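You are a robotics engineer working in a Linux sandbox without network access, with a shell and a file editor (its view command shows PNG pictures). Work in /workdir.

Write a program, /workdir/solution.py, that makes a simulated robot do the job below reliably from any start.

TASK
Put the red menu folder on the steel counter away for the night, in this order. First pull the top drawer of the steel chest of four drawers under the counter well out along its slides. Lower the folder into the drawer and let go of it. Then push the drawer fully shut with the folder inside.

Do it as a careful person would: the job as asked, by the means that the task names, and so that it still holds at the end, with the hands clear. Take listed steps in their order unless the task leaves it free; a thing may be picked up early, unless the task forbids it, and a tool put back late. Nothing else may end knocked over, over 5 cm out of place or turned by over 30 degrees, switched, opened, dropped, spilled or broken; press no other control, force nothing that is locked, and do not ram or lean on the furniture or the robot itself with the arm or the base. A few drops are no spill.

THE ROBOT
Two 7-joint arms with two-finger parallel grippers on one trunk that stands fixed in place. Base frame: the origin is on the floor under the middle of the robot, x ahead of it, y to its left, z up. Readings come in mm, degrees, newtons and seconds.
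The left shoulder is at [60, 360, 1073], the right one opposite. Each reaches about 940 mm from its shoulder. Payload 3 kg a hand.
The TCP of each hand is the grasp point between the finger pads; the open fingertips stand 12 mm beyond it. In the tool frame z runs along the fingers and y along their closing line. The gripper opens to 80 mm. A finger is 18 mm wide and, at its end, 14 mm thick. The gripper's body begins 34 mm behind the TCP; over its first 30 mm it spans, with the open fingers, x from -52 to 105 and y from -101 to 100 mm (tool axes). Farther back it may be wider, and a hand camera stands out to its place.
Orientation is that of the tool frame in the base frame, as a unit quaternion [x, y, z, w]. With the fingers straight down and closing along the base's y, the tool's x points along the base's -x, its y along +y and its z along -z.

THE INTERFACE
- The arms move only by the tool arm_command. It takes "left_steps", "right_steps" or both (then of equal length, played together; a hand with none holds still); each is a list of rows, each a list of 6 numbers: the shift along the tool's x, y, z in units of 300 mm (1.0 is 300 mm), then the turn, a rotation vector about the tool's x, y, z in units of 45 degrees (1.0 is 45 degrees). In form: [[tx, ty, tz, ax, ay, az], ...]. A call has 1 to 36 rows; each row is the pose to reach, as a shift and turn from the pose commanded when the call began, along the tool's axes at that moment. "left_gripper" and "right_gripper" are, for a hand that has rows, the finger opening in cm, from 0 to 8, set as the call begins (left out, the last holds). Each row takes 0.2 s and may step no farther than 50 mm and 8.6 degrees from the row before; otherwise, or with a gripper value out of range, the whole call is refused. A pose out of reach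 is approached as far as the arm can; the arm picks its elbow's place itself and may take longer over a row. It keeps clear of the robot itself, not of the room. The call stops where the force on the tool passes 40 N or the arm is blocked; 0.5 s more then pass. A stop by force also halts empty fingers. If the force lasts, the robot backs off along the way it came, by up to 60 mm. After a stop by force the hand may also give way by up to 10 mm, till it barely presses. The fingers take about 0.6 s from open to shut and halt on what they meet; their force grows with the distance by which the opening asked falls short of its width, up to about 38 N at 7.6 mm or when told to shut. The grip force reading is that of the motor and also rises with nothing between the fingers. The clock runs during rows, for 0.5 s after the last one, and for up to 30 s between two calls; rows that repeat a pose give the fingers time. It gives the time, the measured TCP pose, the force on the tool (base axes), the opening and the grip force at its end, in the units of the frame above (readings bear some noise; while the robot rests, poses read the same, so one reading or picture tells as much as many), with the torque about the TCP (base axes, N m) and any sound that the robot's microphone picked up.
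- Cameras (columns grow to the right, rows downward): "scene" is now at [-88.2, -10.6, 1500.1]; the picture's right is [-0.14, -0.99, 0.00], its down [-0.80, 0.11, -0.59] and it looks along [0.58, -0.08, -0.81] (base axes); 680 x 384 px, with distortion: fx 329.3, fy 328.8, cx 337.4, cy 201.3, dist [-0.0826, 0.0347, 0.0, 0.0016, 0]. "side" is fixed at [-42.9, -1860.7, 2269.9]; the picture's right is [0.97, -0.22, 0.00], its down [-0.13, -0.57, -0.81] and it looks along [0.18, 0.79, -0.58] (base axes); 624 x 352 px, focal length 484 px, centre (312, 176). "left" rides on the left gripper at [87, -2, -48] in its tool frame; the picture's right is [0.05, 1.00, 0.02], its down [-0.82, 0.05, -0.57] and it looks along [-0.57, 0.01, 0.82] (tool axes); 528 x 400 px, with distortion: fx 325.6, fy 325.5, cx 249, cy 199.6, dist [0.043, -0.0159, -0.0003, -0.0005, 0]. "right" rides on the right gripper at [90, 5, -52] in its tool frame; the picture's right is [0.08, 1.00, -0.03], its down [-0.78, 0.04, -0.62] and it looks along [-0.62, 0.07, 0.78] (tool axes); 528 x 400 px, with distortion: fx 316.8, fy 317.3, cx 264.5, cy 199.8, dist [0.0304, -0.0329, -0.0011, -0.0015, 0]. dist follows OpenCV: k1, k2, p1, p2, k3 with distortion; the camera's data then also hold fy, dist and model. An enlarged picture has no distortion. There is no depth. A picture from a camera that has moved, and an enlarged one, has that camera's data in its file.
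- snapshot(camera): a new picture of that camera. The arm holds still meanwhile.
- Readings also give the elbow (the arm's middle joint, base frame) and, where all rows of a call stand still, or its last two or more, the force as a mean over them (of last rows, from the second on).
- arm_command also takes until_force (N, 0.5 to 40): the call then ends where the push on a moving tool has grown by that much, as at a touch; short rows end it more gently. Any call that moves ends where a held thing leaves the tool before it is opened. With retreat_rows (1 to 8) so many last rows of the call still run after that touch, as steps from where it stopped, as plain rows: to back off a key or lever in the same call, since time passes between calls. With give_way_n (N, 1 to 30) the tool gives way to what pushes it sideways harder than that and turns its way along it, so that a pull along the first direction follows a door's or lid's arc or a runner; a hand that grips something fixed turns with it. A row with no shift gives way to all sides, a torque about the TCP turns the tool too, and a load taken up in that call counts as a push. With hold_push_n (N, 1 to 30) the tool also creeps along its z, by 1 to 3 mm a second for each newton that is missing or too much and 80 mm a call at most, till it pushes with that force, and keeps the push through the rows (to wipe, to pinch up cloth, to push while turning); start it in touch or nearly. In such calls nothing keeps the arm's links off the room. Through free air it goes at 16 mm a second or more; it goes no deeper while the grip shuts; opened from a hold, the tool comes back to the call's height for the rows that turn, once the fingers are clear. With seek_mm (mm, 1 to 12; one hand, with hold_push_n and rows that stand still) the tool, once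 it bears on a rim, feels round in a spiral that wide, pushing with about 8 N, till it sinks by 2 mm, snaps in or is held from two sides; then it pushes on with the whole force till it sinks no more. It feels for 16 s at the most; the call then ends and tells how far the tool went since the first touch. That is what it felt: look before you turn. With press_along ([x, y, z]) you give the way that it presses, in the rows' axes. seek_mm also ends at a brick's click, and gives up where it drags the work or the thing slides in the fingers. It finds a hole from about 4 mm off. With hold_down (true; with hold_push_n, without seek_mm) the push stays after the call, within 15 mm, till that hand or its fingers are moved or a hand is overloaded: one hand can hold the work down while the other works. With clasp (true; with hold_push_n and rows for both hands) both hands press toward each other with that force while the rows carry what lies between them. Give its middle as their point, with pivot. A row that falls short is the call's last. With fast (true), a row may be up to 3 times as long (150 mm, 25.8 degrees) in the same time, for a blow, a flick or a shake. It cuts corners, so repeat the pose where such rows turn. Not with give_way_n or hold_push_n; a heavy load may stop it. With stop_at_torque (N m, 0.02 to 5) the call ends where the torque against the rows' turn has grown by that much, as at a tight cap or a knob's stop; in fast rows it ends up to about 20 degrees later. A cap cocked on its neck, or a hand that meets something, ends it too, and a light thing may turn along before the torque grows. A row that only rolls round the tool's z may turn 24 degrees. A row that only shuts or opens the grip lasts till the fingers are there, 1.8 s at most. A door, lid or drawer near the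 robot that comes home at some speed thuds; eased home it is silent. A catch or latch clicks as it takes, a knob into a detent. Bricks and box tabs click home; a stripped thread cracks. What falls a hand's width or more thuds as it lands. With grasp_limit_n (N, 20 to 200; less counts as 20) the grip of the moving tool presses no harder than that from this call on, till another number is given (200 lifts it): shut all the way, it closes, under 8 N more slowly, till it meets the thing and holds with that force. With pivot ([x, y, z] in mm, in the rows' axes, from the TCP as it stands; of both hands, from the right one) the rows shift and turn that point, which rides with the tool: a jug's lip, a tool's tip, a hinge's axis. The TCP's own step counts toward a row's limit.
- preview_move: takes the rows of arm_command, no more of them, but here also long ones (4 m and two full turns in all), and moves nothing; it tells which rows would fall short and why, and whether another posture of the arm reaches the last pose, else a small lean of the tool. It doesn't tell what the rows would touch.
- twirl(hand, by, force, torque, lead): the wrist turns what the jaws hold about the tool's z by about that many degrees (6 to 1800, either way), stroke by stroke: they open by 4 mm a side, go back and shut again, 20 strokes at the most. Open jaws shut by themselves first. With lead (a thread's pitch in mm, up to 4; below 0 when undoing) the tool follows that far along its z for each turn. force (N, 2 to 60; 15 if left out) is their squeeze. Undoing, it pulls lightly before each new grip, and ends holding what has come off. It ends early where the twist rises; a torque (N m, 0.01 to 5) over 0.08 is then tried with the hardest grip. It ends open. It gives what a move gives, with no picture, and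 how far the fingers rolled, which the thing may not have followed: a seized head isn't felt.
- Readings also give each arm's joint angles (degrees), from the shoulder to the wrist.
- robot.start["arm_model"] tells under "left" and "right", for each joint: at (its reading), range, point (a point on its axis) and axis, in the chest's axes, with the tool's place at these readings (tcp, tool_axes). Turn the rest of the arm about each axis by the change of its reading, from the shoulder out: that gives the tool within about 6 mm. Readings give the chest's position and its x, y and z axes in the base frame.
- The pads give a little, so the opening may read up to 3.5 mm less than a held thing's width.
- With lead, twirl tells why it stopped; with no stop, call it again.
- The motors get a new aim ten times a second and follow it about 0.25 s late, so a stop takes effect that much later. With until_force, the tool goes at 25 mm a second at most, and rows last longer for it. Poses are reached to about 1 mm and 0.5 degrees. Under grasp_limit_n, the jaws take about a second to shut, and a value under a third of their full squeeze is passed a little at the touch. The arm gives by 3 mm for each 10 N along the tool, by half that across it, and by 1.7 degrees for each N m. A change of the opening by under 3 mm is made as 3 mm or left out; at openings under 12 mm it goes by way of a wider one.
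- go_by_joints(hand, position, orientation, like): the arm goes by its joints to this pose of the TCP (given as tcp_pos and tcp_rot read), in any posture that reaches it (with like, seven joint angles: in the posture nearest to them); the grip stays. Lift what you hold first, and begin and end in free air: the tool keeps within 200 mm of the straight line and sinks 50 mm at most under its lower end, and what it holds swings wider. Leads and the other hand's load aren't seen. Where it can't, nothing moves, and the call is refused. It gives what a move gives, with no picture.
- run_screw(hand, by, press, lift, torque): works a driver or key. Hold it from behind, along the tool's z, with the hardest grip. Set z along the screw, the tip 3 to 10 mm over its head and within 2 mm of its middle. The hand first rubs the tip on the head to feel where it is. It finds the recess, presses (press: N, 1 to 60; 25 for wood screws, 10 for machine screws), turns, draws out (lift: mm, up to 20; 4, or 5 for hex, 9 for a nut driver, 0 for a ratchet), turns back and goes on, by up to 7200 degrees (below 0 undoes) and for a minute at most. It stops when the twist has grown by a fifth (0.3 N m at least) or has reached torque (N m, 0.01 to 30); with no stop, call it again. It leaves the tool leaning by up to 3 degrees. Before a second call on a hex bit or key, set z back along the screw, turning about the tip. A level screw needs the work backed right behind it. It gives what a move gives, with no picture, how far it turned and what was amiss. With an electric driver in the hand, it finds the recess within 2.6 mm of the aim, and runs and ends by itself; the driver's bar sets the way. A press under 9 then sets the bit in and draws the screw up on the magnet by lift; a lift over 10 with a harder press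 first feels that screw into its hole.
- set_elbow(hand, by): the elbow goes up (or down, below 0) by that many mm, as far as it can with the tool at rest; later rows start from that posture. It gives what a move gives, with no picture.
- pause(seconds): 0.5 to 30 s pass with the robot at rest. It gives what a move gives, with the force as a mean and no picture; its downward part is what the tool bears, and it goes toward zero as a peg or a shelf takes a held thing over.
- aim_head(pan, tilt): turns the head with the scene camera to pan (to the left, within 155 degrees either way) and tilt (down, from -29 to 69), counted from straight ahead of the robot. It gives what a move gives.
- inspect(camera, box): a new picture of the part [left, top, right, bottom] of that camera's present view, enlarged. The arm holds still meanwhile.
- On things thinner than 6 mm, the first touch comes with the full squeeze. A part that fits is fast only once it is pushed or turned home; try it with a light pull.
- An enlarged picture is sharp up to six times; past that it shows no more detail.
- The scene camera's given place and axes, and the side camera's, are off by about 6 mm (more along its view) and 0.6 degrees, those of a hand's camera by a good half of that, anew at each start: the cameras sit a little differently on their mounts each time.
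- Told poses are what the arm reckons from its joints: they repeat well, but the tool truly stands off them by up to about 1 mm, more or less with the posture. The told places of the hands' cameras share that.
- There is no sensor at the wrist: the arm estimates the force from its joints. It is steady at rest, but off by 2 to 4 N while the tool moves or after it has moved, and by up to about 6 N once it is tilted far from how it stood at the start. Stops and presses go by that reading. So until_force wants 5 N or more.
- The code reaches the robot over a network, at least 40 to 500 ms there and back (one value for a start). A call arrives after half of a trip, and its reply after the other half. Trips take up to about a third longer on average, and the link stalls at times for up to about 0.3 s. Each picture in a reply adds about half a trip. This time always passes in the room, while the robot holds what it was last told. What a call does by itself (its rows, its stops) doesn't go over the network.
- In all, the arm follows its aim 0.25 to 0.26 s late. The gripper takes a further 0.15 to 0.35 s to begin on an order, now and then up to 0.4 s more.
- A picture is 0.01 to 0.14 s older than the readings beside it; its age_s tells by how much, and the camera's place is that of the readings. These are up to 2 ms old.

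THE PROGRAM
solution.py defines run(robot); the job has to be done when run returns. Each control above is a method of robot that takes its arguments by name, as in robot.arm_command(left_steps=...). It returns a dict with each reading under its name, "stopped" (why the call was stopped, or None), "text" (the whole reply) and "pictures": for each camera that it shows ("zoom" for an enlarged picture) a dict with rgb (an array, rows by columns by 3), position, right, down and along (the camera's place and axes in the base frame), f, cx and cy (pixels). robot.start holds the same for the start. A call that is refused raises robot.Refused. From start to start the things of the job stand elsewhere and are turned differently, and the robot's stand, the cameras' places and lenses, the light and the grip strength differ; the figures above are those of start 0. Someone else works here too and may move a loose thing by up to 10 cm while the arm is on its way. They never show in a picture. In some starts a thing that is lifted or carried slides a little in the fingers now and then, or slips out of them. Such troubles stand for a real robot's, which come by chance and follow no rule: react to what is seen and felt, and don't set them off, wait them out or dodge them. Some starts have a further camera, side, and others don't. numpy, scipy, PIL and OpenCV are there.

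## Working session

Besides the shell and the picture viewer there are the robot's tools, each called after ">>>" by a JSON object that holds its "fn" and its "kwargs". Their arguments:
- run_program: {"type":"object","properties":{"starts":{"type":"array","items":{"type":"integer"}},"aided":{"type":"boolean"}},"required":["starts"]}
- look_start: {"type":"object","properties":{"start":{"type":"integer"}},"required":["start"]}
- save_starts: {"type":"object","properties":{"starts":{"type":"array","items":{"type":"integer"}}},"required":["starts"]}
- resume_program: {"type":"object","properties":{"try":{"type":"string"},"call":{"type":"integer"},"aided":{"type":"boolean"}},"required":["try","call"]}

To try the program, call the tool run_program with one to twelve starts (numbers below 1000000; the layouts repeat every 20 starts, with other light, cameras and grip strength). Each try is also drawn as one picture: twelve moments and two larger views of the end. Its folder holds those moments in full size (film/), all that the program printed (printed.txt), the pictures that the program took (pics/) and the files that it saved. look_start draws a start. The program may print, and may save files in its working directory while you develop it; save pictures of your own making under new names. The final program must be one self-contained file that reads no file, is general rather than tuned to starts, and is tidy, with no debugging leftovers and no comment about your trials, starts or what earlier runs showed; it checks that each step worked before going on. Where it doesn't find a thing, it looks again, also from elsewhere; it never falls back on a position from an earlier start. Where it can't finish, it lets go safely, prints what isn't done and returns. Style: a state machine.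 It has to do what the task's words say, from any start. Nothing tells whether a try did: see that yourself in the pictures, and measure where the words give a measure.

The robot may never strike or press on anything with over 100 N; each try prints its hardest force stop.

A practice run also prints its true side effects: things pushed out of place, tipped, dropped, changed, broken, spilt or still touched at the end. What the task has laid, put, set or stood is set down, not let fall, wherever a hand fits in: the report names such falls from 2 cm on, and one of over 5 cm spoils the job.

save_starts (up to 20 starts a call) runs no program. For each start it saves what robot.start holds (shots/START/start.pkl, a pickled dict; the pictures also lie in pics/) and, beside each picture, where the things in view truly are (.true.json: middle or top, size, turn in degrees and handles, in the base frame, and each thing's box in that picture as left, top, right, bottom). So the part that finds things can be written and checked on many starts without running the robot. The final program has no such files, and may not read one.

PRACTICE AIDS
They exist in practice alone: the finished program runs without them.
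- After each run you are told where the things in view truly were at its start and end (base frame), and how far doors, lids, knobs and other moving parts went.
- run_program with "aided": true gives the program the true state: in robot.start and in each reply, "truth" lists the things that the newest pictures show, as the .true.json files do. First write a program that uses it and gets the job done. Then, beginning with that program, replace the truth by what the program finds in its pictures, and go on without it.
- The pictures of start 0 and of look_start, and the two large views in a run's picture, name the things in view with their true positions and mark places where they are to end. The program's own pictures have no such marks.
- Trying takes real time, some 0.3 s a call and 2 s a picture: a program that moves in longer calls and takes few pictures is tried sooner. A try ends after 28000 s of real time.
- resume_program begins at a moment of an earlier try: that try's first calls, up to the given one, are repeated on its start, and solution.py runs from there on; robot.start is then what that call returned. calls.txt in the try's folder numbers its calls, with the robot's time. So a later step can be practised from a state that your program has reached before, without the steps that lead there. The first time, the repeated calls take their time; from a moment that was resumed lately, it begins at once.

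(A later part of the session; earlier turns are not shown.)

```bash
cd /workdir; cat dev/build.sh; cat dev/p_vision.py
```

```text
#!/bin/bash
cd /workdir/dev
cat p_vision.py p_arm.py p_job.py > final.py
if [ "$1" = final ]; then cp final.py ../solution.py; else cat final.py p_debug.py > ../solution.py; fi
python -m py_compile ../solution.py && wc -l ../solution.py
"""Put the menu folder away in the top drawer under the bar counter.

The right hand does the work while the left one stays out of the way. Lengths are in mm
and angles in degrees. Places are given in the counter's frame: n into the counter from
its front edge, u to the left from the middle of the chest, z up from the counter top.
"""
from dataclasses import dataclass, replace

import cv2
import numpy as np
from scipy.optimize import least_squares
from scipy.spatial.transform import Rotation

UP = np.array([0.0, 0.0, 1.0])

# The furniture. A shut drawer's handle lies plumb under the counter's edge.
COUNTER_HEIGHT = 860.0      # roughly; the real one is measured
HANDLE_Z = -132.6           # the top drawer's handle
HANDLE_PITCH = 178.0        # from one handle down to the next
HANDLE_BAR = 12.0
PANEL_N = 46.0              # middle of the drawer's front panel, behind its handle
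PANEL_THICKNESS = 23.0
PANEL_HALF_WIDTH = 305.0
RIM_Z = -52.0
FLOOR_Z = -202.0
INSIDE_N = (58.0, 609.0)    # the drawer's inside, behind its handle
INSIDE_HALF_WIDTH = 280.0
POLISHER_U = 5.0            # the glass polisher stands to the left of this line
GLASSES_U = -275.0          # the glasses stand to the right of this line
FOLDER_SIZE = (286.0, 203.0)    # roughly; the real one is measured
FOLDER_THICKNESS = 21.0

# The robot.
PLATFORM_X = 172.0          # front edge of the plate that bears the arms
RIGHT_SHOULDER = np.array([60.0, -360.0, 1073.0])
PARK = {"left": np.array([360.0, 480.0, 1220.0]), "right": np.array([400.0, -420.0, 1220.0])}
PALM = 34.0                 # behind the TCP
# Joint angles that pick the arm's posture: at rest, with the fingers down and the camera
# outward or forward, and with the fingers toward the chest.
AT_REST = [2, -38, -8, 134, -5, 85, -4]
DOWN_CAMERA_RIGHT = [30, -5, 15, 140, -10, 40, -40]
DOWN_CAMERA_FAR = [10, -10, 12, 130, -15, 40, -145]
FINGERS_FORWARD = [28, 0, 10, 138, -115, 42, 46]

# The way the job is done.
CLEAR_Z = 130.0             # the arm changes its posture this high, in front of the counter
HANDOVER_OPENING = 200.0    # up to here the drawer is moved by its handle, beyond by its front panel
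FULL_OPENING = 400.0
OVERHANG = 58.0             # of the folder over the counter's edge, to take it by its faces
GRIP_DEPTH = 28.0           # of the TCP inside the folder's edge, for carrying
EDGE_GRIP_DEPTH = 2.0       # the same, for laying it down
STOW_U = -105.0             # the folder goes to the right of the tools in the drawer
STAND_N = -140.0            # it is stood on its edge here, with the hand clear of the counter
SHUT_TOLERANCE = 12.0       # how well the shut drawer's place is known
MAX_SETBACKS = 6


class Trouble(Exception):
    """A step did not work out."""


# -------------------------------------------------------------------------- geometry

def sin(angle):
    return np.sin(np.radians(angle))


def cos(angle):
    return np.cos(np.radians(angle))


def unit(vector):
    return vector / np.linalg.norm(vector)


def turn_z(angle):
    return Rotation.from_euler("z", angle, degrees=True).as_matrix()


class Frame:
    """A level frame: its origin in the base frame and the heading of its n axis."""

    def __init__(self, origin, yaw):
        self.origin, self.yaw = np.array(origin, float), float(yaw)
        self.axes = turn_z(yaw)
        self.n, self.u = self.axes[:, 0], self.axes[:, 1]

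    def at(self, n, u, z):
        return self.origin + self.axes @ np.array([n, u, z], float)

    def local(self, points):
        return (np.asarray(points) - self.origin) @ self.axes

    def tool(self, pitch, camera, yaw=0.0):
        """Tool axes: fingers into the counter, pitched down, the camera on the given side."""
        z = np.array([cos(pitch), 0.0, -sin(pitch)])
        far = np.array([sin(pitch), 0.0, cos(pitch)])
        x = np.array({"left": [0.0, 1.0, 0.0], "right": [0.0, -1.0, 0.0], "far": far, "near": -far}[camera])
        return self.axes @ turn_z(yaw) @ np.column_stack([x, np.cross(z, x), z])

    def pose(self, n, u, z, pitch, camera, yaw=0.0):
        return self.at(n, u, z), self.tool(pitch, camera, yaw)


@dataclass(frozen=True)
class Folder:
    """The folder lying flat. Its depth is the side that runs most nearly along n."""
    n: float
    u: float
    yaw: float
    depth: float
    breadth: float

    def point(self, along, across=0.0):
        """(n, u) of a point given from the folder's middle, along its depth and to its left."""
        return np.array([self.n, self.u]) + turn_z(self.yaw)[:2, :2] @ [along, across]

    def front(self, inset=0.0, across=0.0):
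        return self.point(inset - self.depth / 2, across)

    def half_span(self):
        """How far it reaches to either side along u."""
        return (self.breadth * cos(self.yaw) + self.depth * abs(sin(self.yaw))) / 2


# ---------------------------------------------------------------------------- vision

class Picture:
    """A picture with its camera's geometry."""

    def __init__(self, data):
        self.rgb = np.asarray(data["rgb"], np.float32)
        self.position = np.array(data["position"], float)
        self.axes = np.array([data["right"], data["down"], data["along"]], float)
        self.focal = np.array([data["f"], data.get("fy", data["f"])], float)
        self.centre = np.array([data["cx"], data["cy"]], float)
        self.dist = np.array(data.get("dist", np.zeros(5)), float)

    def project(self, points):
        """Pixels of base-frame points; far outside the picture for points out of view."""
        seen = (np.asarray(points) - self.position) @ self.axes.T
        depth = np.maximum(seen[..., 2], 1e-3)
        x, y = seen[..., 0] / depth, seen[..., 1] / depth
        r2 = x * x + y * y
        k1, k2, p1, p2, k3 = self.dist
        gain = 1 + r2 * (k1 + r2 * (k2 + r2 * k3))
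        pixels = np.stack([x * gain + 2 * p1 * x * y + p2 * (r2 + 2 * x * x),
                           y * gain + 2 * p2 * x * y + p1 * (r2 + 2 * y * y)], -1) * self.focal + self.centre
        pixels[r2 > 2.5] = -1000.0
        return pixels

    def on_level(self, pixels, height):
        """Where the rays through these pixels meet the level plane at that height."""
        matrix = np.array([[self.focal[0], 0, self.centre[0]], [0, self.focal[1], self.centre[1]], [0, 0, 1]])
        flat = cv2.undistortPoints(np.asarray(pixels, float).reshape(-1, 1, 2), matrix, self.dist)[:, 0]
        rays = np.column_stack([flat, np.ones(len(flat))]) @ self.axes
        return self.position + rays * ((height - self.position[2]) / np.minimum(rays[:, 2:], -1e-3))

    def sample(self, image, points, outside=0.0):
        """Values of an image of this view at a 2-D array of base-frame points."""
        return cv2.remap(image, self.project(points).astype(np.float32), None, cv2.INTER_LINEAR,
                         borderMode=cv2.BORDER_CONSTANT, borderValue=outside)

    def shade(self):
        grey = self.rgb.mean(axis=2)
        return np.log(cv2.GaussianBlur(grey, (0, 0), 0.7) + 0.4 * np.median(grey) + 1.0)

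    def contrast(self):
        shade = self.shade()
        return np.tanh(np.hypot(cv2.Sobel(shade, cv2.CV_32F, 1, 0), cv2.Sobel(shade, cv2.CV_32F, 0, 1)))

    def red_outlines(self):
        """Outlines of the patches as red as the folder, largest first. Orange does not count."""
        r, g, b = cv2.GaussianBlur(self.rgb, (0, 0), 0.7).transpose(2, 0, 1)
        redness = (r - g - 1.5 * np.maximum(g - b, 0.0)) / (r + g + 20.0)
        strong = redness[redness > 0.2]
        if len(strong) < 100:
            return []
        mask = (redness > 0.6 * np.percentile(strong, 60)).astype(np.uint8)
        mask = cv2.morphologyEx(mask, cv2.MORPH_OPEN, np.ones((3, 3), np.uint8))
        outlines = cv2.findContours(mask, cv2.RETR_EXTERNAL, cv2.CHAIN_APPROX_NONE)[0]
        return [outline[:, 0] for outline in sorted(outlines, key=cv2.contourArea, reverse=True)
                if cv2.contourArea(outline) > 100]


def plane(origin, down, across, rows, columns):
    """A grid of points on a plane."""
    return origin + rows[:, None, None] * down + columns[None, :, None] * across


def handle_score(contrast, step, width):
    """How much each place of a rectified contrast image looks like the middle of a handle:
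    a busy bar along the rows, with plain steel over and under it and beyond both ends."""
    def mean(length, height, down=0.0, across=0.0):
        size = (2 * int(length / step / 2) + 1, 2 * int(height / step / 2) + 1)
        shift = np.float32([[1, 0, -across / step], [0, 1, -down / step]])
        return cv2.warpAffine(cv2.blur(contrast, size), shift, contrast.shape[::-1], borderMode=cv2.BORDER_REPLICATE)

    bar = np.minimum(mean(80, width, across=-40), mean(80, width, across=40))
    ends = np.maximum(mean(40, width, across=-112), mean(40, width, across=112))
    sides = mean(120, 8, down=-width / 2 - 9) + mean(120, 8, down=width / 2 + 9)
    return (bar + mean(166, width)) / 2 - 0.7 * ends - 0.3 * sides


def find_chest(picture, step=3.0):
    """Roughly find the chest by its column of handles. Gives its frame or None."""
    contrast = picture.contrast()
    span = np.arange(-480.0, 481.0, step)
    middle = np.array([680.0, 0.0, COUNTER_HEIGHT])
    levels = [picture.sample(contrast, plane(middle + UP * (HANDLE_Z - k * HANDLE_PITCH),
                                             np.array([1.0, 0, 0]), np.array([0, 1.0, 0]), span, span))
              for k in range(4)]
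    pivot, reach = (len(span) - 1) / 2, int(150 / step)
    best_score, best = 0.5, None
    for yaw in np.arange(-72.0, 73.0, 3.0):
        warp = cv2.getRotationMatrix2D((pivot, pivot), -yaw, 1.0)
        top, *lower = [handle_score(cv2.warpAffine(level, warp, level.shape), step, 18.0) for level in levels]
        # The top handle may stand out from the others.
        ajar = cv2.dilate(top, np.ones((reach + 3, 1), np.uint8), anchor=(0, reach))
        parts = np.sort([ajar] + [cv2.dilate(score, np.ones((3, 1), np.uint8)) for score in lower], axis=0)
        total = parts[1] + parts[2] + 0.5 * parts[0]
        row, column = np.unravel_index(np.argmax(total), total.shape)
        if total[row, column] > best_score:
            best_score = total[row, column]
            best = Frame(Frame(middle, yaw).at(span[row], span[column], 0), yaw)
    return best


def square_up(pictures, frame, span):
    """The frame, turned by up to span degrees so that the furniture's long edges run along u."""
    shades = [picture.shade() for picture in pictures]
    yaws = frame.yaw + np.linspace(-span, span, 33)
    sharpness = np.zeros(len(yaws))
    for i, yaw in enumerate(yaws):
        trial = Frame(frame.origin, yaw)
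        for picture, shade in zip(pictures, shades):
            centre = trial.at(0, 0, -80)
            grid = plane(centre, unit(np.cross(trial.u, centre - picture.position)), trial.u,
                         np.arange(-170.0, 170.0, 1.0), np.arange(-280.0, 281.0, 4.0))
            slope = np.nan_to_num(np.diff(picture.sample(shade, grid, np.nan), axis=0))
            sharpness[i] += np.sum(slope.mean(axis=1) ** 2)
    weights = np.maximum(sharpness - 0.9 * sharpness.max(), 0.0) + 1e-12
    return Frame(frame.origin, np.average(yaws, weights=weights))


def spot_handle(picture, frame, expected, direction, span):
    """Look for a handle within span of its expected middle, along that direction and somewhat
    to either side. Gives the middle, or None."""
    slant = np.linalg.norm(np.cross(direction, unit(expected - picture.position)))
    rows, columns = np.arange(-span - 40.0, span + 41.0), np.arange(-190.0, 191.0)
    contrast = picture.sample(picture.contrast(), plane(expected, direction, frame.u, rows, columns))
    score = cv2.GaussianBlur(handle_score(contrast, 1.0, 14.0 / slant), (0, 0), 1.5)[40:-40, 135:-135]
    row, column = np.unravel_index(np.argmax(score), score.shape)
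    if score[row, column] < 0.1:
        return None
    return expected + rows[40 + row] * direction + columns[135 + column] * frame.u


def intersect(*sights):
    """The point nearest to some lines of sight, each given by two points."""
    across = [np.eye(3) - np.outer(unit(point - eye), unit(point - eye)) for eye, point in sights]
    return np.linalg.solve(sum(across), sum(matrix @ eye for matrix, (eye, _) in zip(across, sights)))


class RedPatch:
    """A red patch in a picture, taken for the folder lying flat at the given level."""

    def __init__(self, picture, outline, frame, level):
        top = level + FOLDER_THICKNESS
        height, width = picture.rgb.shape[:2]
        self.points = frame.local(picture.on_level(outline, frame.origin[2] + top))[:, :2]
        self.in_picture = np.all((outline > 1) & (outline < [width - 2, height - 2]), axis=1)
        self.eye = frame.local(picture.position)
        self.shrink = (self.eye[2] - top) / (self.eye[2] - level)
        self.area = cv2.contourArea(self.points.astype(np.float32))

    def outside(self, folder):
        """How far each point of the outline lies outside that folder's silhouette."""
        axes = turn_z(folder.yaw)[:2, :2]
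        points, eye = (self.points - folder.point(0.0)) @ axes, (self.eye[:2] - folder.point(0.0)) @ axes
        half = np.array([folder.depth, folder.breadth]) / 2
        low = np.minimum(-half, eye + (-half - eye) * self.shrink)
        high = np.maximum(half, eye + (half - eye) * self.shrink)
        return np.maximum(low - points, points - high).max(axis=1)

    def fit(self):
        """The folder that explains the patch, or None."""
        if not 0.4 < self.area / np.prod(FOLDER_SIZE) < 1.5 or self.in_picture.sum() < 50:
            return None
        centre, _, angle = cv2.minAreaRect(self.points.astype(np.float32))
        fits = []
        for size in (np.array(FOLDER_SIZE), np.array(FOLDER_SIZE[::-1])):
            def misfit(values):
                return np.r_[self.outside(Folder(*values))[self.in_picture], np.repeat((values[3:] - size) / 8, 10)]
            fit = least_squares(misfit, [*centre, (angle + 45) % 90 - 45, *size], loss="soft_l1")
            fits.append(least_squares(misfit, fit.x, loss="cauchy", f_scale=2.0))
        folder = Folder(*min(fits, key=lambda fit: fit.cost).x)
        outside = self.outside(folder)
        size_error = np.abs(np.sort([folder.depth, folder.breadth])[::-1] / FOLDER_SIZE - 1).max()
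        sound = np.mean(np.abs(outside[self.in_picture]) < 6) > 0.6 and np.mean(outside > 12) < 0.1
        return folder if sound and size_error < 0.12 else None


def find_folder(picture, frame, level):
    """The folder lying flat at that level in front of the robot, or None."""
    for outline in picture.red_outlines()[:3]:
        folder = RedPatch(picture, outline, frame, level).fit()
        if folder and -450 < folder.n < 450 and abs(folder.u) < 600:
            return folder
    return None


def still_there(picture, frame, folder):
    """Whether what shows of the folder on the counter fits the place where it was seen before."""
    outlines = picture.red_outlines()
    if not outlines:
        return False
    patch = RedPatch(picture, outlines[0], frame, 0.0)
    outside = patch.outside(folder)
    return np.mean(outside > 10) < 0.05 and np.mean(np.abs(outside[patch.in_picture]) < 6) > 0.5
```

```bash
cd /workdir; cat dev/p_arm.py; cat dev/p_job.py; cat dev/p_debug.py; cat dev/x2.sh
```

```text
# ---------------------------------------------------------------------------- motion

def between(start, goals, step, turn):
    """Poses from the start through the goals, no farther apart than step and turn."""
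    poses = []
    for (position, axes), (goal, goal_axes) in zip([start, *goals], goals):
        spin = Rotation.from_matrix(goal_axes @ axes.T).as_rotvec()
        count = int(max(np.linalg.norm(goal - position) / step, np.degrees(np.linalg.norm(spin)) / turn)) + 1
        poses += [(position + (goal - position) * part, Rotation.from_rotvec(spin * part).as_matrix() @ axes)
                  for part in np.arange(1, count + 1) / count]
    return poses


class Arm:
    """One arm. A pose is the TCP's position with the tool's axes, in the base frame."""

    def __init__(self, robot, hand):
        self.robot, self.hand = robot, hand
        self.read(robot.start)

    def read(self, reply):
        self.position = np.array(reply[f"{self.hand}_tcp_pos"], float)
        self.axes = Rotation.from_quat(reply[f"{self.hand}_tcp_rot"]).as_matrix()
        self.width = reply[f"{self.hand}_gripper_width"]
        self.stopped = reply.get("stopped")

    def shifted(self, shift):
        return self.position + shift, self.axes

    def ahead(self, distance):
        return self.shifted(distance * self.axes[:, 2])

    def command(self, poses, opening=None, **options):
        options[f"{self.hand}_steps"] = [
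            [*((position - self.position) @ self.axes / 300.0),
             *(np.degrees(Rotation.from_matrix(self.axes.T @ axes).as_rotvec()) / 45.0)] for position, axes in poses]
        if opening is not None:
            options[f"{self.hand}_gripper"] = opening / 10.0
        self.read(self.robot.arm_command(**options))

    def grip(self, opening, **options):
        """Open or shut the fingers in place; gives their opening afterwards."""
        self.command([self.ahead(0.0)] * 3, opening, **options)
        return self.width

    def follow(self, *goals, step=35.0, turn=5.5, slack=12.0, **options):
        """Move through the goals. Gives False if something stopped the arm on the way."""
        poses = between((self.position, self.axes), goals, step, turn)
        for first in range(0, len(poses), 36):
            part = poses[first:first + 36]
            self.command(part, **options)
            if self.stopped:
                return False
            position, axes = part[-1]
            twist = np.degrees(Rotation.from_matrix(axes @ self.axes.T).magnitude())
            if np.linalg.norm(position - self.position) > slack or twist > slack / 4:
                raise Trouble(f"the {self.hand} hand fell short of its goal")
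        return True

    def move(self, *goals, **options):
        if not self.follow(*goals, **options):
            raise Trouble(f"the {self.hand} hand was stopped: {self.stopped}")

    def touch(self, goal, step=1.5, force=6.0):
        """Creep toward the goal; gives whether the hand met something."""
        return not self.follow(goal, step=step, until_force=force)

    def swing(self, pose, posture):
        """Go by the joints, through free air, to a pose in the given posture."""
        position, axes = pose
        self.read(self.robot.go_by_joints(hand=self.hand, position=position.tolist(), like=posture,
                                          orientation=Rotation.from_matrix(axes).as_quat().tolist()))
        if self.stopped:
            raise Trouble(f"the {self.hand} arm was stopped: {self.stopped}")

    def rest_pose(self):
        """Beside the trunk, out of the scene camera's view of the work."""
        return Frame(PARK[self.hand], 0.0).pose(0, 0, 0, 90, "near")


def within_reach(position, axes):
    """Whether the right arm reaches that pose, going by the distance from shoulder to wrist."""
    fingers = axes[:, 2]
    flange = position - 207.0 * fingers - RIGHT_SHOULDER
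    along = flange @ fingers
    return np.hypot(along, np.linalg.norm(flange - along * fingers) - 88.0) < 700.0


def plan_slide(folder, longest):
    """Places of the folder on its way to overhang the counter's edge, squared up.

    It goes sideways first where it must, to pass between the polisher and the glasses,
    and turns no faster than it follows two fingertips that press on it."""
    places, last_n = [folder], folder.n - longest
    while True:
        yaw = folder.yaw - np.clip(folder.yaw, -1.0, 1.0)
        folder = replace(folder, yaw=yaw)
        leftmost = POLISHER_U - 10.0 - folder.half_span()
        goal_u = min(max(folder.u, GLASSES_U + folder.half_span()), leftmost)
        sideways = np.clip(goal_u - folder.u, -5.0, 5.0)
        to_go = min(folder.front()[0] + OVERHANG, folder.n - last_n)
        pull = np.clip(to_go, -1.0, 1.0) * min(abs(to_go), np.sqrt(25.0 - sideways ** 2)) if to_go else 0.0
        if np.hypot(sideways, pull) < 1.0 or len(places) > 70:
            return places
        folder = replace(folder, n=folder.n - pull, u=folder.u + sideways)
        places.append(folder)


# --------------------------------------------------------------------------- the job

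class Job:
    """The state machine. Each state does one step, checks it and gives the next state."""

    def __init__(self, robot):
        self.robot = robot
        self.arm = Arm(robot, "right")
        self.frame = None           # of the counter
        self.opening = None         # of the drawer
        self.folder = None
        self.strokes = 0
        self.stowed = False
        self.shut = False

    def picture(self, camera):
        return Picture(self.robot.snapshot(camera=camera)["pictures"][camera])

    # Finding the chest.

    def park(self):
        self.arm.swing(self.arm.rest_pose(), AT_REST)

    def clear_view(self):
        for arm in (Arm(self.robot, "left"), self.arm):
            position, axes = arm.rest_pose()
            arm.move(arm.shifted(max(position[2] - arm.position[2], 0.0) * UP), (position, axes), slack=30.0)
        return self.look_around

    def look_around(self):
        for pan, tilt in ((0, 50), (-25, 50), (25, 50), (0, 40), (0, 62)):
            self.robot.aim_head(pan=pan, tilt=tilt)
            picture = self.picture("scene")
            frame = find_chest(picture)
            if frame:
                self.frame = square_up([picture], frame, 5.0)
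                return self.measure_chest
        raise Trouble("the chest of drawers is not in sight")

    def look_down_on_handle(self):
        """Gives the hand camera's picture and the top handle's middle as it shows there."""
        frame = self.frame
        self.arm.move(frame.pose(-80, -120, CLEAR_Z, 55, "right"), opening=80, slack=30.0)
        picture = self.picture("right")
        handle = spot_handle(picture, frame, frame.at(-55, 0, HANDLE_Z), frame.n, 100.0)
        if handle is None:
            raise Trouble("the top handle does not show from above")
        return picture, handle

    def measure_chest(self):
        """Sight the handles from above and from the front with the hand's camera."""
        frame = self.frame
        self.arm.swing(frame.pose(-150, -120, CLEAR_Z + 70, 55, "right"), FINGERS_FORWARD)
        above, from_above = self.look_down_on_handle()
        n, u, _ = frame.local(from_above)
        self.arm.move(frame.pose(n - 125, u - 45, 60, 35, "right", -15),
                      frame.pose(n - 115, u - 45, -105, 24, "right", -15), slack=40.0)
        front = self.picture("right")
        frame = square_up([above, front], frame, 2.5)
        from_front = spot_handle(front, frame, from_above, UP, 30.0)
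        if from_front is None or abs((from_front - from_above) @ frame.u) > 25:
            raise Trouble("the top handle does not show from the front")
        handle = intersect((above.position, from_above), (front.position, from_front))
        # The next drawer is shut, so its handle tells where the counter's edge is.
        n, u, z = frame.local(handle)
        second = spot_handle(front, frame, frame.at(0, u, z - HANDLE_PITCH), frame.n, 45.0)
        if second is None:
            raise Trouble("the second handle does not show")
        edge = max(frame.local(second)[0], n)
        self.frame, self.opening = Frame(frame.at(edge, u, z - HANDLE_Z), frame.yaw), edge - n
        return self.open_drawer

    # Moving the drawer.

    def handle_pose(self, opening, back=0.0):
        """The hand on the handle; it is pitched more where it is near the robot."""
        pitch = np.interp(opening, [20.0, HANDOVER_OPENING], [8.0, 32.0])
        axes = self.frame.tool(pitch, "right")
        return self.frame.at(-opening, 0, HANDLE_Z) - (3.0 + back) * axes[:, 2], axes

    def handle_path(self, opening):
        return [self.handle_pose(stage) for stage in np.linspace(self.opening, opening, 6)[1:]]

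    def over_handle(self):
        return self.frame.pose(-self.opening - 90, 0, -30, 40, "right")

    def take_handle(self):
        """Grip the bar, feeling a little farther and nearer if it is not between the pads."""
        arm, expected = self.arm, self.opening
        arm.move(self.handle_pose(expected, back=80.0), self.handle_pose(expected, back=35.0), opening=46)
        for offset in (0.0, -12.0, 12.0):
            self.opening = expected + offset
            arm.move(self.handle_pose(self.opening), step=10.0, until_force=15.0)
            if abs(arm.grip(0, give_way_n=3.0) - HANDLE_BAR) < 3:
                return
            arm.grip(46)
        raise Trouble("the fingers missed the handle")

    def leave_handle(self):
        self.arm.grip(46)
        self.arm.move(self.handle_pose(self.opening, back=50.0), self.over_handle(), step=20.0, slack=30.0)

    def panel_pose(self, opening, z=RIM_Z - 16.0):
        return self.frame.pose(PANEL_N - opening, 0, z, 90, "right")

    def shift_by_panel(self, opening):
        """Take the drawer's front panel from above, move the drawer and let go."""
        self.arm.move(self.panel_pose(self.opening, 40.0), self.panel_pose(self.opening, RIM_Z + 25.0), opening=64)
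        self.arm.move(self.panel_pose(self.opening), step=8.0, until_force=12.0)
        if abs(self.arm.grip(0) - PANEL_THICKNESS) > 5:
            raise Trouble("the fingers missed the drawer's front panel")
        self.arm.follow(self.panel_pose(opening), step=15.0, slack=60.0)
        self.opening = PANEL_N - self.frame.local(self.arm.position)[0]
        self.arm.grip(64)
        self.arm.move(self.panel_pose(self.opening, 0.0), self.panel_pose(HANDOVER_OPENING + 30, CLEAR_Z), slack=30.0)

    def widest_opening(self):
        """As far out as the drawer can come and stay clear of the robot."""
        nearest = min(self.frame.at(n, side * u, 0)[0] for side in (-1, 1)
                      for n, u in ((-6.0, 86.0), (PANEL_N - PANEL_THICKNESS / 2, PANEL_HALF_WIDTH)))
        return min(FULL_OPENING, (nearest - PLATFORM_X - 18.0) / self.frame.n[0])

    def seen_opening(self):
        """The drawer's opening as the scene camera shows it."""
        handle = spot_handle(self.picture("scene"), self.frame, self.frame.at(-self.opening, 0, HANDLE_Z),
                             self.frame.n, 60.0)
        return None if handle is None else -self.frame.local(handle)[0]

    def open_drawer(self):
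        if self.opening < HANDOVER_OPENING - 25:
            self.take_handle()
            # The hand has given way to the bar, which tells its height exactly.
            rise = self.arm.position[2] - self.handle_pose(self.opening)[0][2]
            self.frame = Frame(self.frame.origin + rise * UP, self.frame.yaw)
            self.arm.move(self.handle_pose(self.opening + 15), step=3.0)
            self.opening += 15
            self.arm.move(*self.handle_path(HANDOVER_OPENING), step=15.0, turn=3.0)
            self.opening = HANDOVER_OPENING
            self.leave_handle()
        widest = self.widest_opening()
        self.shift_by_panel(widest)
        self.park()
        seen = self.seen_opening()
        if self.opening < widest - 25 or seen is None or abs(seen - self.opening) > 30:
            raise Trouble("the drawer is not well out")
        return self.find_folder

    # Fetching the folder.

    def find_folder(self):
        """Find the folder on the counter, roughly from the head and then from right above."""
        rough = self.folder or find_folder(self.picture("scene"), self.frame, 0.0)
        n, u = (rough.n, rough.u) if rough else (150.0, -130.0)
        if self.arm.axes[:, 0] @ self.frame.n < 0.3:
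            self.arm.swing(self.frame.pose(-100, -200, 300, 75, "far"), DOWN_CAMERA_FAR)
        for shift_n, shift_u in ((0, 0), (-90, 0), (60, -90), (60, 40)):
            self.arm.move(self.frame.pose(np.clip(n + shift_n - 125, -120, 100), np.clip(u + shift_u, -300, -100),
                                            270, 50, "far"), opening=80, slack=40.0)
            self.folder = find_folder(self.picture("right"), self.frame, 0.0)
            if self.folder:
                overhang = -self.folder.front()[0]
                in_place = (OVERHANG - 8 < overhang < OVERHANG + 25 and abs(self.folder.yaw) < 22
                            and -210 < self.folder.front()[1] < -60)
                return self.take_folder if in_place else self.slide_folder
        raise Trouble("the folder is not in sight on the counter")

    def plan_stroke(self):
        """Poses of the hand that slide the folder with both fingertips."""
        folder = self.folder
        room = folder.breadth / 2 - 62.0
        for inset in (100.0, 85.0, 70.0, 55.0, 40.0, 28.0):
            inset = max(inset, 25.0 - folder.front()[0])
            places = plan_slide(folder, folder.front(inset)[0] - 22.0)
            across = np.clip(-150.0 - np.mean([place.front(inset)[1] for place in places]), -room, room)
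            for tilt in range(6, 37, 3):
                height = FOLDER_THICKNESS + 13.0 * cos(tilt) + 9.0 * sin(tilt)
                poses = [self.frame.pose(*place.front(inset, across), height, 90 - tilt, "far",
                                         place.yaw - folder.yaw / 2) for place in places]
                if all(within_reach(*pose) for pose in poses):
                    return poses
        raise Trouble("the folder lies out of reach")

    def slide_folder(self):
        """Draw the folder part way over the counter's edge, as it is too wide to grip where it lies."""
        self.strokes += 1
        if self.strokes > 8:
            raise Trouble("the folder does not slide into place")
        (start, axes), *stroke = self.plan_stroke()
        self.arm.move((start + 75.0 * UP, axes))
        if not still_there(self.picture("right"), self.frame, self.folder):
            self.arm.move(self.arm.shifted(100.0 * UP), slack=60.0)
            return self.find_folder
        self.arm.move((start + 10.0 * UP, axes))
        if self.arm.touch((start - 10.0 * UP, axes)) and stroke:
            lower = self.arm.position - start
            press = dict(hold_push_n=10.0, press_along=(-UP @ self.arm.axes).tolist())
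            if self.arm.follow(*[self.arm.ahead(0.0)] * 3, **press):
                self.arm.follow(*[(position + lower[2] * UP, axes) for position, axes in stroke],
                                step=6.0, slack=25.0, **press)
            n, u, _ = self.frame.local(self.arm.position) - self.frame.local(start)
            self.folder = replace(self.folder, n=self.folder.n + n, u=self.folder.u + u)
        self.arm.move(self.arm.shifted(100.0 * UP), slack=60.0)
        return self.find_folder

    def take_folder(self):
        folder, frame, arm = self.folder, self.frame, self.arm
        n, u = folder.front(-50.0)

        def level_pose(inset):
            return frame.pose(*folder.front(inset), FOLDER_THICKNESS / 2, 0, "right", folder.yaw)

        arm.move(frame.pose(-100, u, 270, 70, "far"), slack=40.0)
        arm.swing(frame.pose(n, u, 200, 20, "right", folder.yaw), FINGERS_FORWARD)
        arm.move(frame.pose(n, u, 60, 3, "right", folder.yaw), level_pose(-30.0), opening=60)
        arm.follow(level_pose(GRIP_DEPTH), step=8.0, until_force=8.0)
        if abs(arm.grip(0) - FOLDER_THICKNESS) > 4:
            raise Trouble("the fingers missed the folder")
        return self.lower_folder

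    # Laying it in the drawer.

    def held_pose(self, n, u, z, pitch, grip_depth, yaw=0.0):
        """The pose in which the lower far edge of the held folder has its middle at (n, u, z)."""
        edge, axes = self.frame.pose(n, u, z, pitch, "right", yaw)
        return edge - (self.folder.depth - grip_depth) * axes[:, 2] - FOLDER_THICKNESS / 2 * axes[:, 1], axes

    def carry(self, *goals, **options):
        self.arm.move(*goals, **options)
        if abs(self.arm.width - FOLDER_THICKNESS) > 4:
            raise Trouble("the folder has slipped")

    def lower_folder(self):
        """Lift the folder off the counter and stand it on its far edge in the drawer."""
        folder, arm = self.folder, self.arm
        far_n, far_u = folder.point(folder.depth / 2)
        self.carry(arm.shifted(25.0 * UP), step=8.0)
        clear_u = far_u - (far_n - 30.0) * np.tan(np.radians(folder.yaw))
        self.carry(self.held_pose((far_n + 30) / 2, (far_u + clear_u) / 2, 25, 12, GRIP_DEPTH, folder.yaw),
                   self.held_pose(30, clear_u, 25, 30, GRIP_DEPTH, folder.yaw),
                   self.held_pose(-40, (clear_u + STOW_U) / 2, 20, 45, GRIP_DEPTH),
                   self.held_pose(-70, STOW_U, -40, 62, GRIP_DEPTH),
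                   self.held_pose(STAND_N, STOW_U, FLOOR_Z + 30, 90, GRIP_DEPTH), step=25.0, turn=4.0)
        if not arm.touch(self.held_pose(STAND_N, STOW_U, FLOOR_Z - 15, 90, GRIP_DEPTH)):
            raise Trouble("the folder did not meet the drawer's floor")
        return self.regrip_folder

    def regrip_folder(self):
        """Take the standing folder by its very edge, so that it can leave the fingers later."""
        arm = self.arm
        arm.grip(FOLDER_THICKNESS + 6.0)
        if not arm.touch(arm.ahead(45.0)):
            raise Trouble("the palm did not meet the folder's edge")
        self.folder = replace(self.folder, depth=self.frame.local(arm.position)[2] + PALM - FLOOR_Z)
        arm.move(arm.ahead(EDGE_GRIP_DEPTH - PALM), step=8.0)
        if abs(arm.grip(0) - FOLDER_THICKNESS) > 4:
            raise Trouble("the fingers lost the folder's edge")
        return self.lay_folder

    def lay_folder(self):
        """Slide the far edge in along the floor, let the near edge down on one finger and draw it away."""
        frame, arm, depth = self.frame, self.arm, self.folder.depth
        far_n = np.clip(INSIDE_N[0] - self.opening + 185.0, -160.0, -138.0) + depth
        pitches = np.linspace(90.0, np.interp(depth, [200.0, 280.0], [33.0, 27.0]), 18)
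        near_ns = np.linspace(STAND_N, far_n - depth * cos(pitches[-1]), len(pitches))
        # The far edge stays off the floor on its way in, or it would take the drawer along.
        swing = [self.held_pose(near_n + depth * cos(pitch), STOW_U, FLOOR_Z + 20.0, pitch, EDGE_GRIP_DEPTH)
                 for near_n, pitch in zip(near_ns, pitches)]
        self.carry(*swing[:11], step=25.0, turn=4.0)
        self.carry(*swing[11:], self.held_pose(far_n, STOW_U, FLOOR_Z, pitches[-1], EDGE_GRIP_DEPTH),
                   step=25.0, turn=4.0, until_force=15.0)
        arm.grip(80)
        arc = []
        for height, pitch in ((70, 34), (46, 37), (33, 41), (26, 47), (23, 52), (22, 60)):
            edge, axes = frame.pose(far_n - np.sqrt(depth ** 2 - height ** 2), STOW_U, FLOOR_Z + height, pitch, "right")
            arc.append((edge - 40.0 * axes[:, 1], axes))
        arm.move(*arc, step=6.0, turn=3.0)
        arm.move(arm.shifted(-30.0 * frame.n), step=3.0)
        arm.move((arm.position + 250.0 * UP, frame.tool(70, "right")))
        self.park()
        return self.check_folder

    def check_folder(self):
        folder = find_folder(self.picture("scene"), self.frame, FLOOR_Z)
        if folder is None:
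            raise Trouble("the folder does not lie flat in the drawer")
        self.stowed = True
        return self.close_drawer

    def close_drawer(self):
        arm = self.arm
        if self.opening > HANDOVER_OPENING + 25:
            arm.swing(self.panel_pose(self.opening - 60, CLEAR_Z), DOWN_CAMERA_RIGHT)
            self.shift_by_panel(HANDOVER_OPENING)
        arm.swing(self.frame.pose(-self.opening - 60, 0, CLEAR_Z, 40, "right"), FINGERS_FORWARD)
        self.take_handle()
        arm.move(*self.handle_path(20.0), step=15.0, turn=3.0)
        arm.touch(self.handle_pose(-25.0), step=2.0, force=25.0)
        arm.command([arm.ahead(0.0)] * 6, hold_push_n=28.0, press_along=(self.frame.n @ arm.axes).tolist())
        self.opening = 0.0
        self.leave_handle()
        return self.check_drawer

    def check_drawer(self):
        _, handle = self.look_down_on_handle()
        if self.frame.local(handle)[0] < -SHUT_TOLERANCE:
            raise Trouble("the drawer has not stayed shut")
        self.shut = True
        self.arm.move(self.frame.pose(-150, -120, CLEAR_Z + 70, 55, "right"), slack=30.0)
        self.park()
        return None


def run(robot):
    job = Job(robot)
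    state = job.clear_view
    while state:
        try:
            state = state()
        except (Trouble, robot.Refused) as trouble:
            print(f"Setback in {state.__name__}: {trouble}")
            return


# ------------------------------------------------------------------ development only
np.set_printoptions(precision=1, suppress=True, linewidth=250)
_run = run
_logf = []
def log(*a):
    if not _logf: _logf.append(open('log.txt', 'w'))
    print(*a, file=_logf[0], flush=True)
class _Spy:
    def __init__(s, robot):
        s.r = robot; s.start = robot.start; s.Refused = robot.Refused; s.k = 0; s.true = None; s.th = {}; s.state = ''
        s.note(robot.start)
    def note(s, r):
        if 'truth' not in r: return
        th = {t['name']: t for t in r['truth'] if 'top' not in t}; s.now = th; s.th.update(th)
        if s.true is None and 'bar tool drawer' in th:
            dr = th['bar tool drawer']; h = np.array(dr['handles'][0]); n = np.array(dr['centre']) - h; n[2] = 0; n = unit(n)
            o = h + n * dr['now']; o[2] = h[2] + 132.6
            s.true = Frame(o, np.degrees(np.arctan2(n[1], n[0])))
    def held(s, r, h, fr):
        f = s.now.get('menu folder') if 'truth' in r else None; d = s.now.get('bar tool drawer') if 'truth' in r else None
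        if not f or s.state not in ('take_folder', 'lower_folder', 'regrip_folder', 'lay_folder'):
            return 'D%.1f' % d['now'] if d and 'now' in d and 'drawer' in s.state else ''
        A = Rotation.from_quat(r[h + '_tcp_rot']).as_matrix(); c = (np.array(f['centre']) - r[h + '_tcp_pos']) @ A
        return '| in tool %s tilt %s foot %.0f D%s' % (c.round(), f['tilt'], f['foot_top_z'][0] - fr.origin[2], d and d.get('now'))
    def __getattr__(s, name):
        f = getattr(s.r, name)
        def call(**kw):
            r = f(**kw); s.k += 1; s.note(r); fr = s.true or (_job[0].frame if _job else None) or Frame([0, 0, 0], 0)
            if name == 'arm_command':
                h = 'left' if 'left_steps' in kw else 'right'
                A = fr.axes.T @ Rotation.from_quat(r[h + '_tcp_rot']).as_matrix()
                extra = {k: v for k, v in kw.items() if 'steps' not in k and k != 'press_along'}
                snd = [l for l in r['text'].split('\n') if 'sound' in l or 'hear' in l or 'microphone' in l]
                log('  %3d t%.0f %s %2d' % (s.k, r['time'], h[0].upper(), len(kw[h + '_steps'])), fr.local(r[h + '_tcp_pos']), 'pitch %.0f' % np.degrees(np.arcsin(-A[2, 2])),
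                      'F', np.array(r[h + '_wrist_force']) @ fr.axes, 'w', r[h + '_gripper_width'], 'g', r[h + '_finger_force'], 'q', np.array(r[h + '_joint angles']).round().astype(int), extra or '', (r['stopped'] or '')[11:85], snd or '', s.held(r, h, fr))
            else:
                out = ''
                if 'truth' in r and s.true:
                    f_ = s.now.get('menu folder'); d = s.now.get('bar tool drawer')
                    if f_: out += ' folder %s yaw %.0f tilt %s size %s' % (fr.local(f_['centre']), (f_['yaw'] - fr.yaw + 45) % 90 - 45, f_['tilt'], f_['size'])
                    if d and 'now' in d: out += ' drawer %.1f' % d['now']
                    o_ = s.now.get('bottle opener')
                    if o_ and 'centre' in o_: out += ' opener %s %.0f' % (fr.local(o_['centre'])[:2].round(), (o_['yaw'] - fr.yaw + 90) % 180 - 90)
                log('  %3d %s' % (s.k, name), kw if name != 'go_by_joints' else '', out)
            return r
        return call
_job = []
def _wrap(name):
    f = getattr(Job, name)
    def g(self):
        if not _job: _job.append(self)
        log('STATE', name); self.robot.state = name
        try:
            return f(self)
        finally:
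            t = self.robot.true
            if self.frame and name in ('look_around', 'measure_chest', 'open_drawer'):
                if t: log('  => frame err', t.local(self.frame.origin), 'yaw err %.2f' % (self.frame.yaw - t.yaw), 'opening', self.opening)
                else: log('  => frame', self.frame.origin, 'yaw %.2f' % self.frame.yaw, 'opening', self.opening)
            if self.folder and name in ('find_folder', 'regrip_folder'):
                fo = self.folder; c = (t or self.frame).local(self.frame.at(fo.n, fo.u, 0))
                log('  => folder', c[:2], 'yaw %.1f size %.1f %.1f' % (fo.yaw, fo.depth, fo.breadth))
    g.__name__ = name
    setattr(Job, name, g)
for _n in [k for k, v in vars(Job).items() if callable(v) and v.__code__.co_argcount == 1 and k not in ('over_handle', 'widest_opening', 'seen_opening', 'plan_stroke', 'take_handle', 'leave_handle', 'carry', 'park', 'look_down_on_handle')]:
    _wrap(_n)
_ld = Job.look_down_on_handle
def _ld2(self):
    p, h = _ld(self); log('  => from above: own frame', self.frame.local(h), 'true frame', self.robot.true and self.robot.true.local(h)); return p, h
Job.look_down_on_handle = _ld2
def run(robot):
    _run(_Spy(robot))
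# usage: x2.sh "<frame expr>" "<folder expr>" opening "<code>"
./build.sh >/dev/null
cat >> ../solution.py <<E
def run(robot):
    spy=_Spy(robot); job=Job(spy); job.frame=spy.true=$1; job.opening=$3; job.folder=$2; spy.state='lower_folder'; _job.append(job)
    h=job.held_pose; arm=job.arm; frame=job.frame
    try:
        $4
    except Trouble as t: print(t)
    robot.pause(seconds=2)
    print(''.join(open('log.txt').readlines()[-4:]))
E
```

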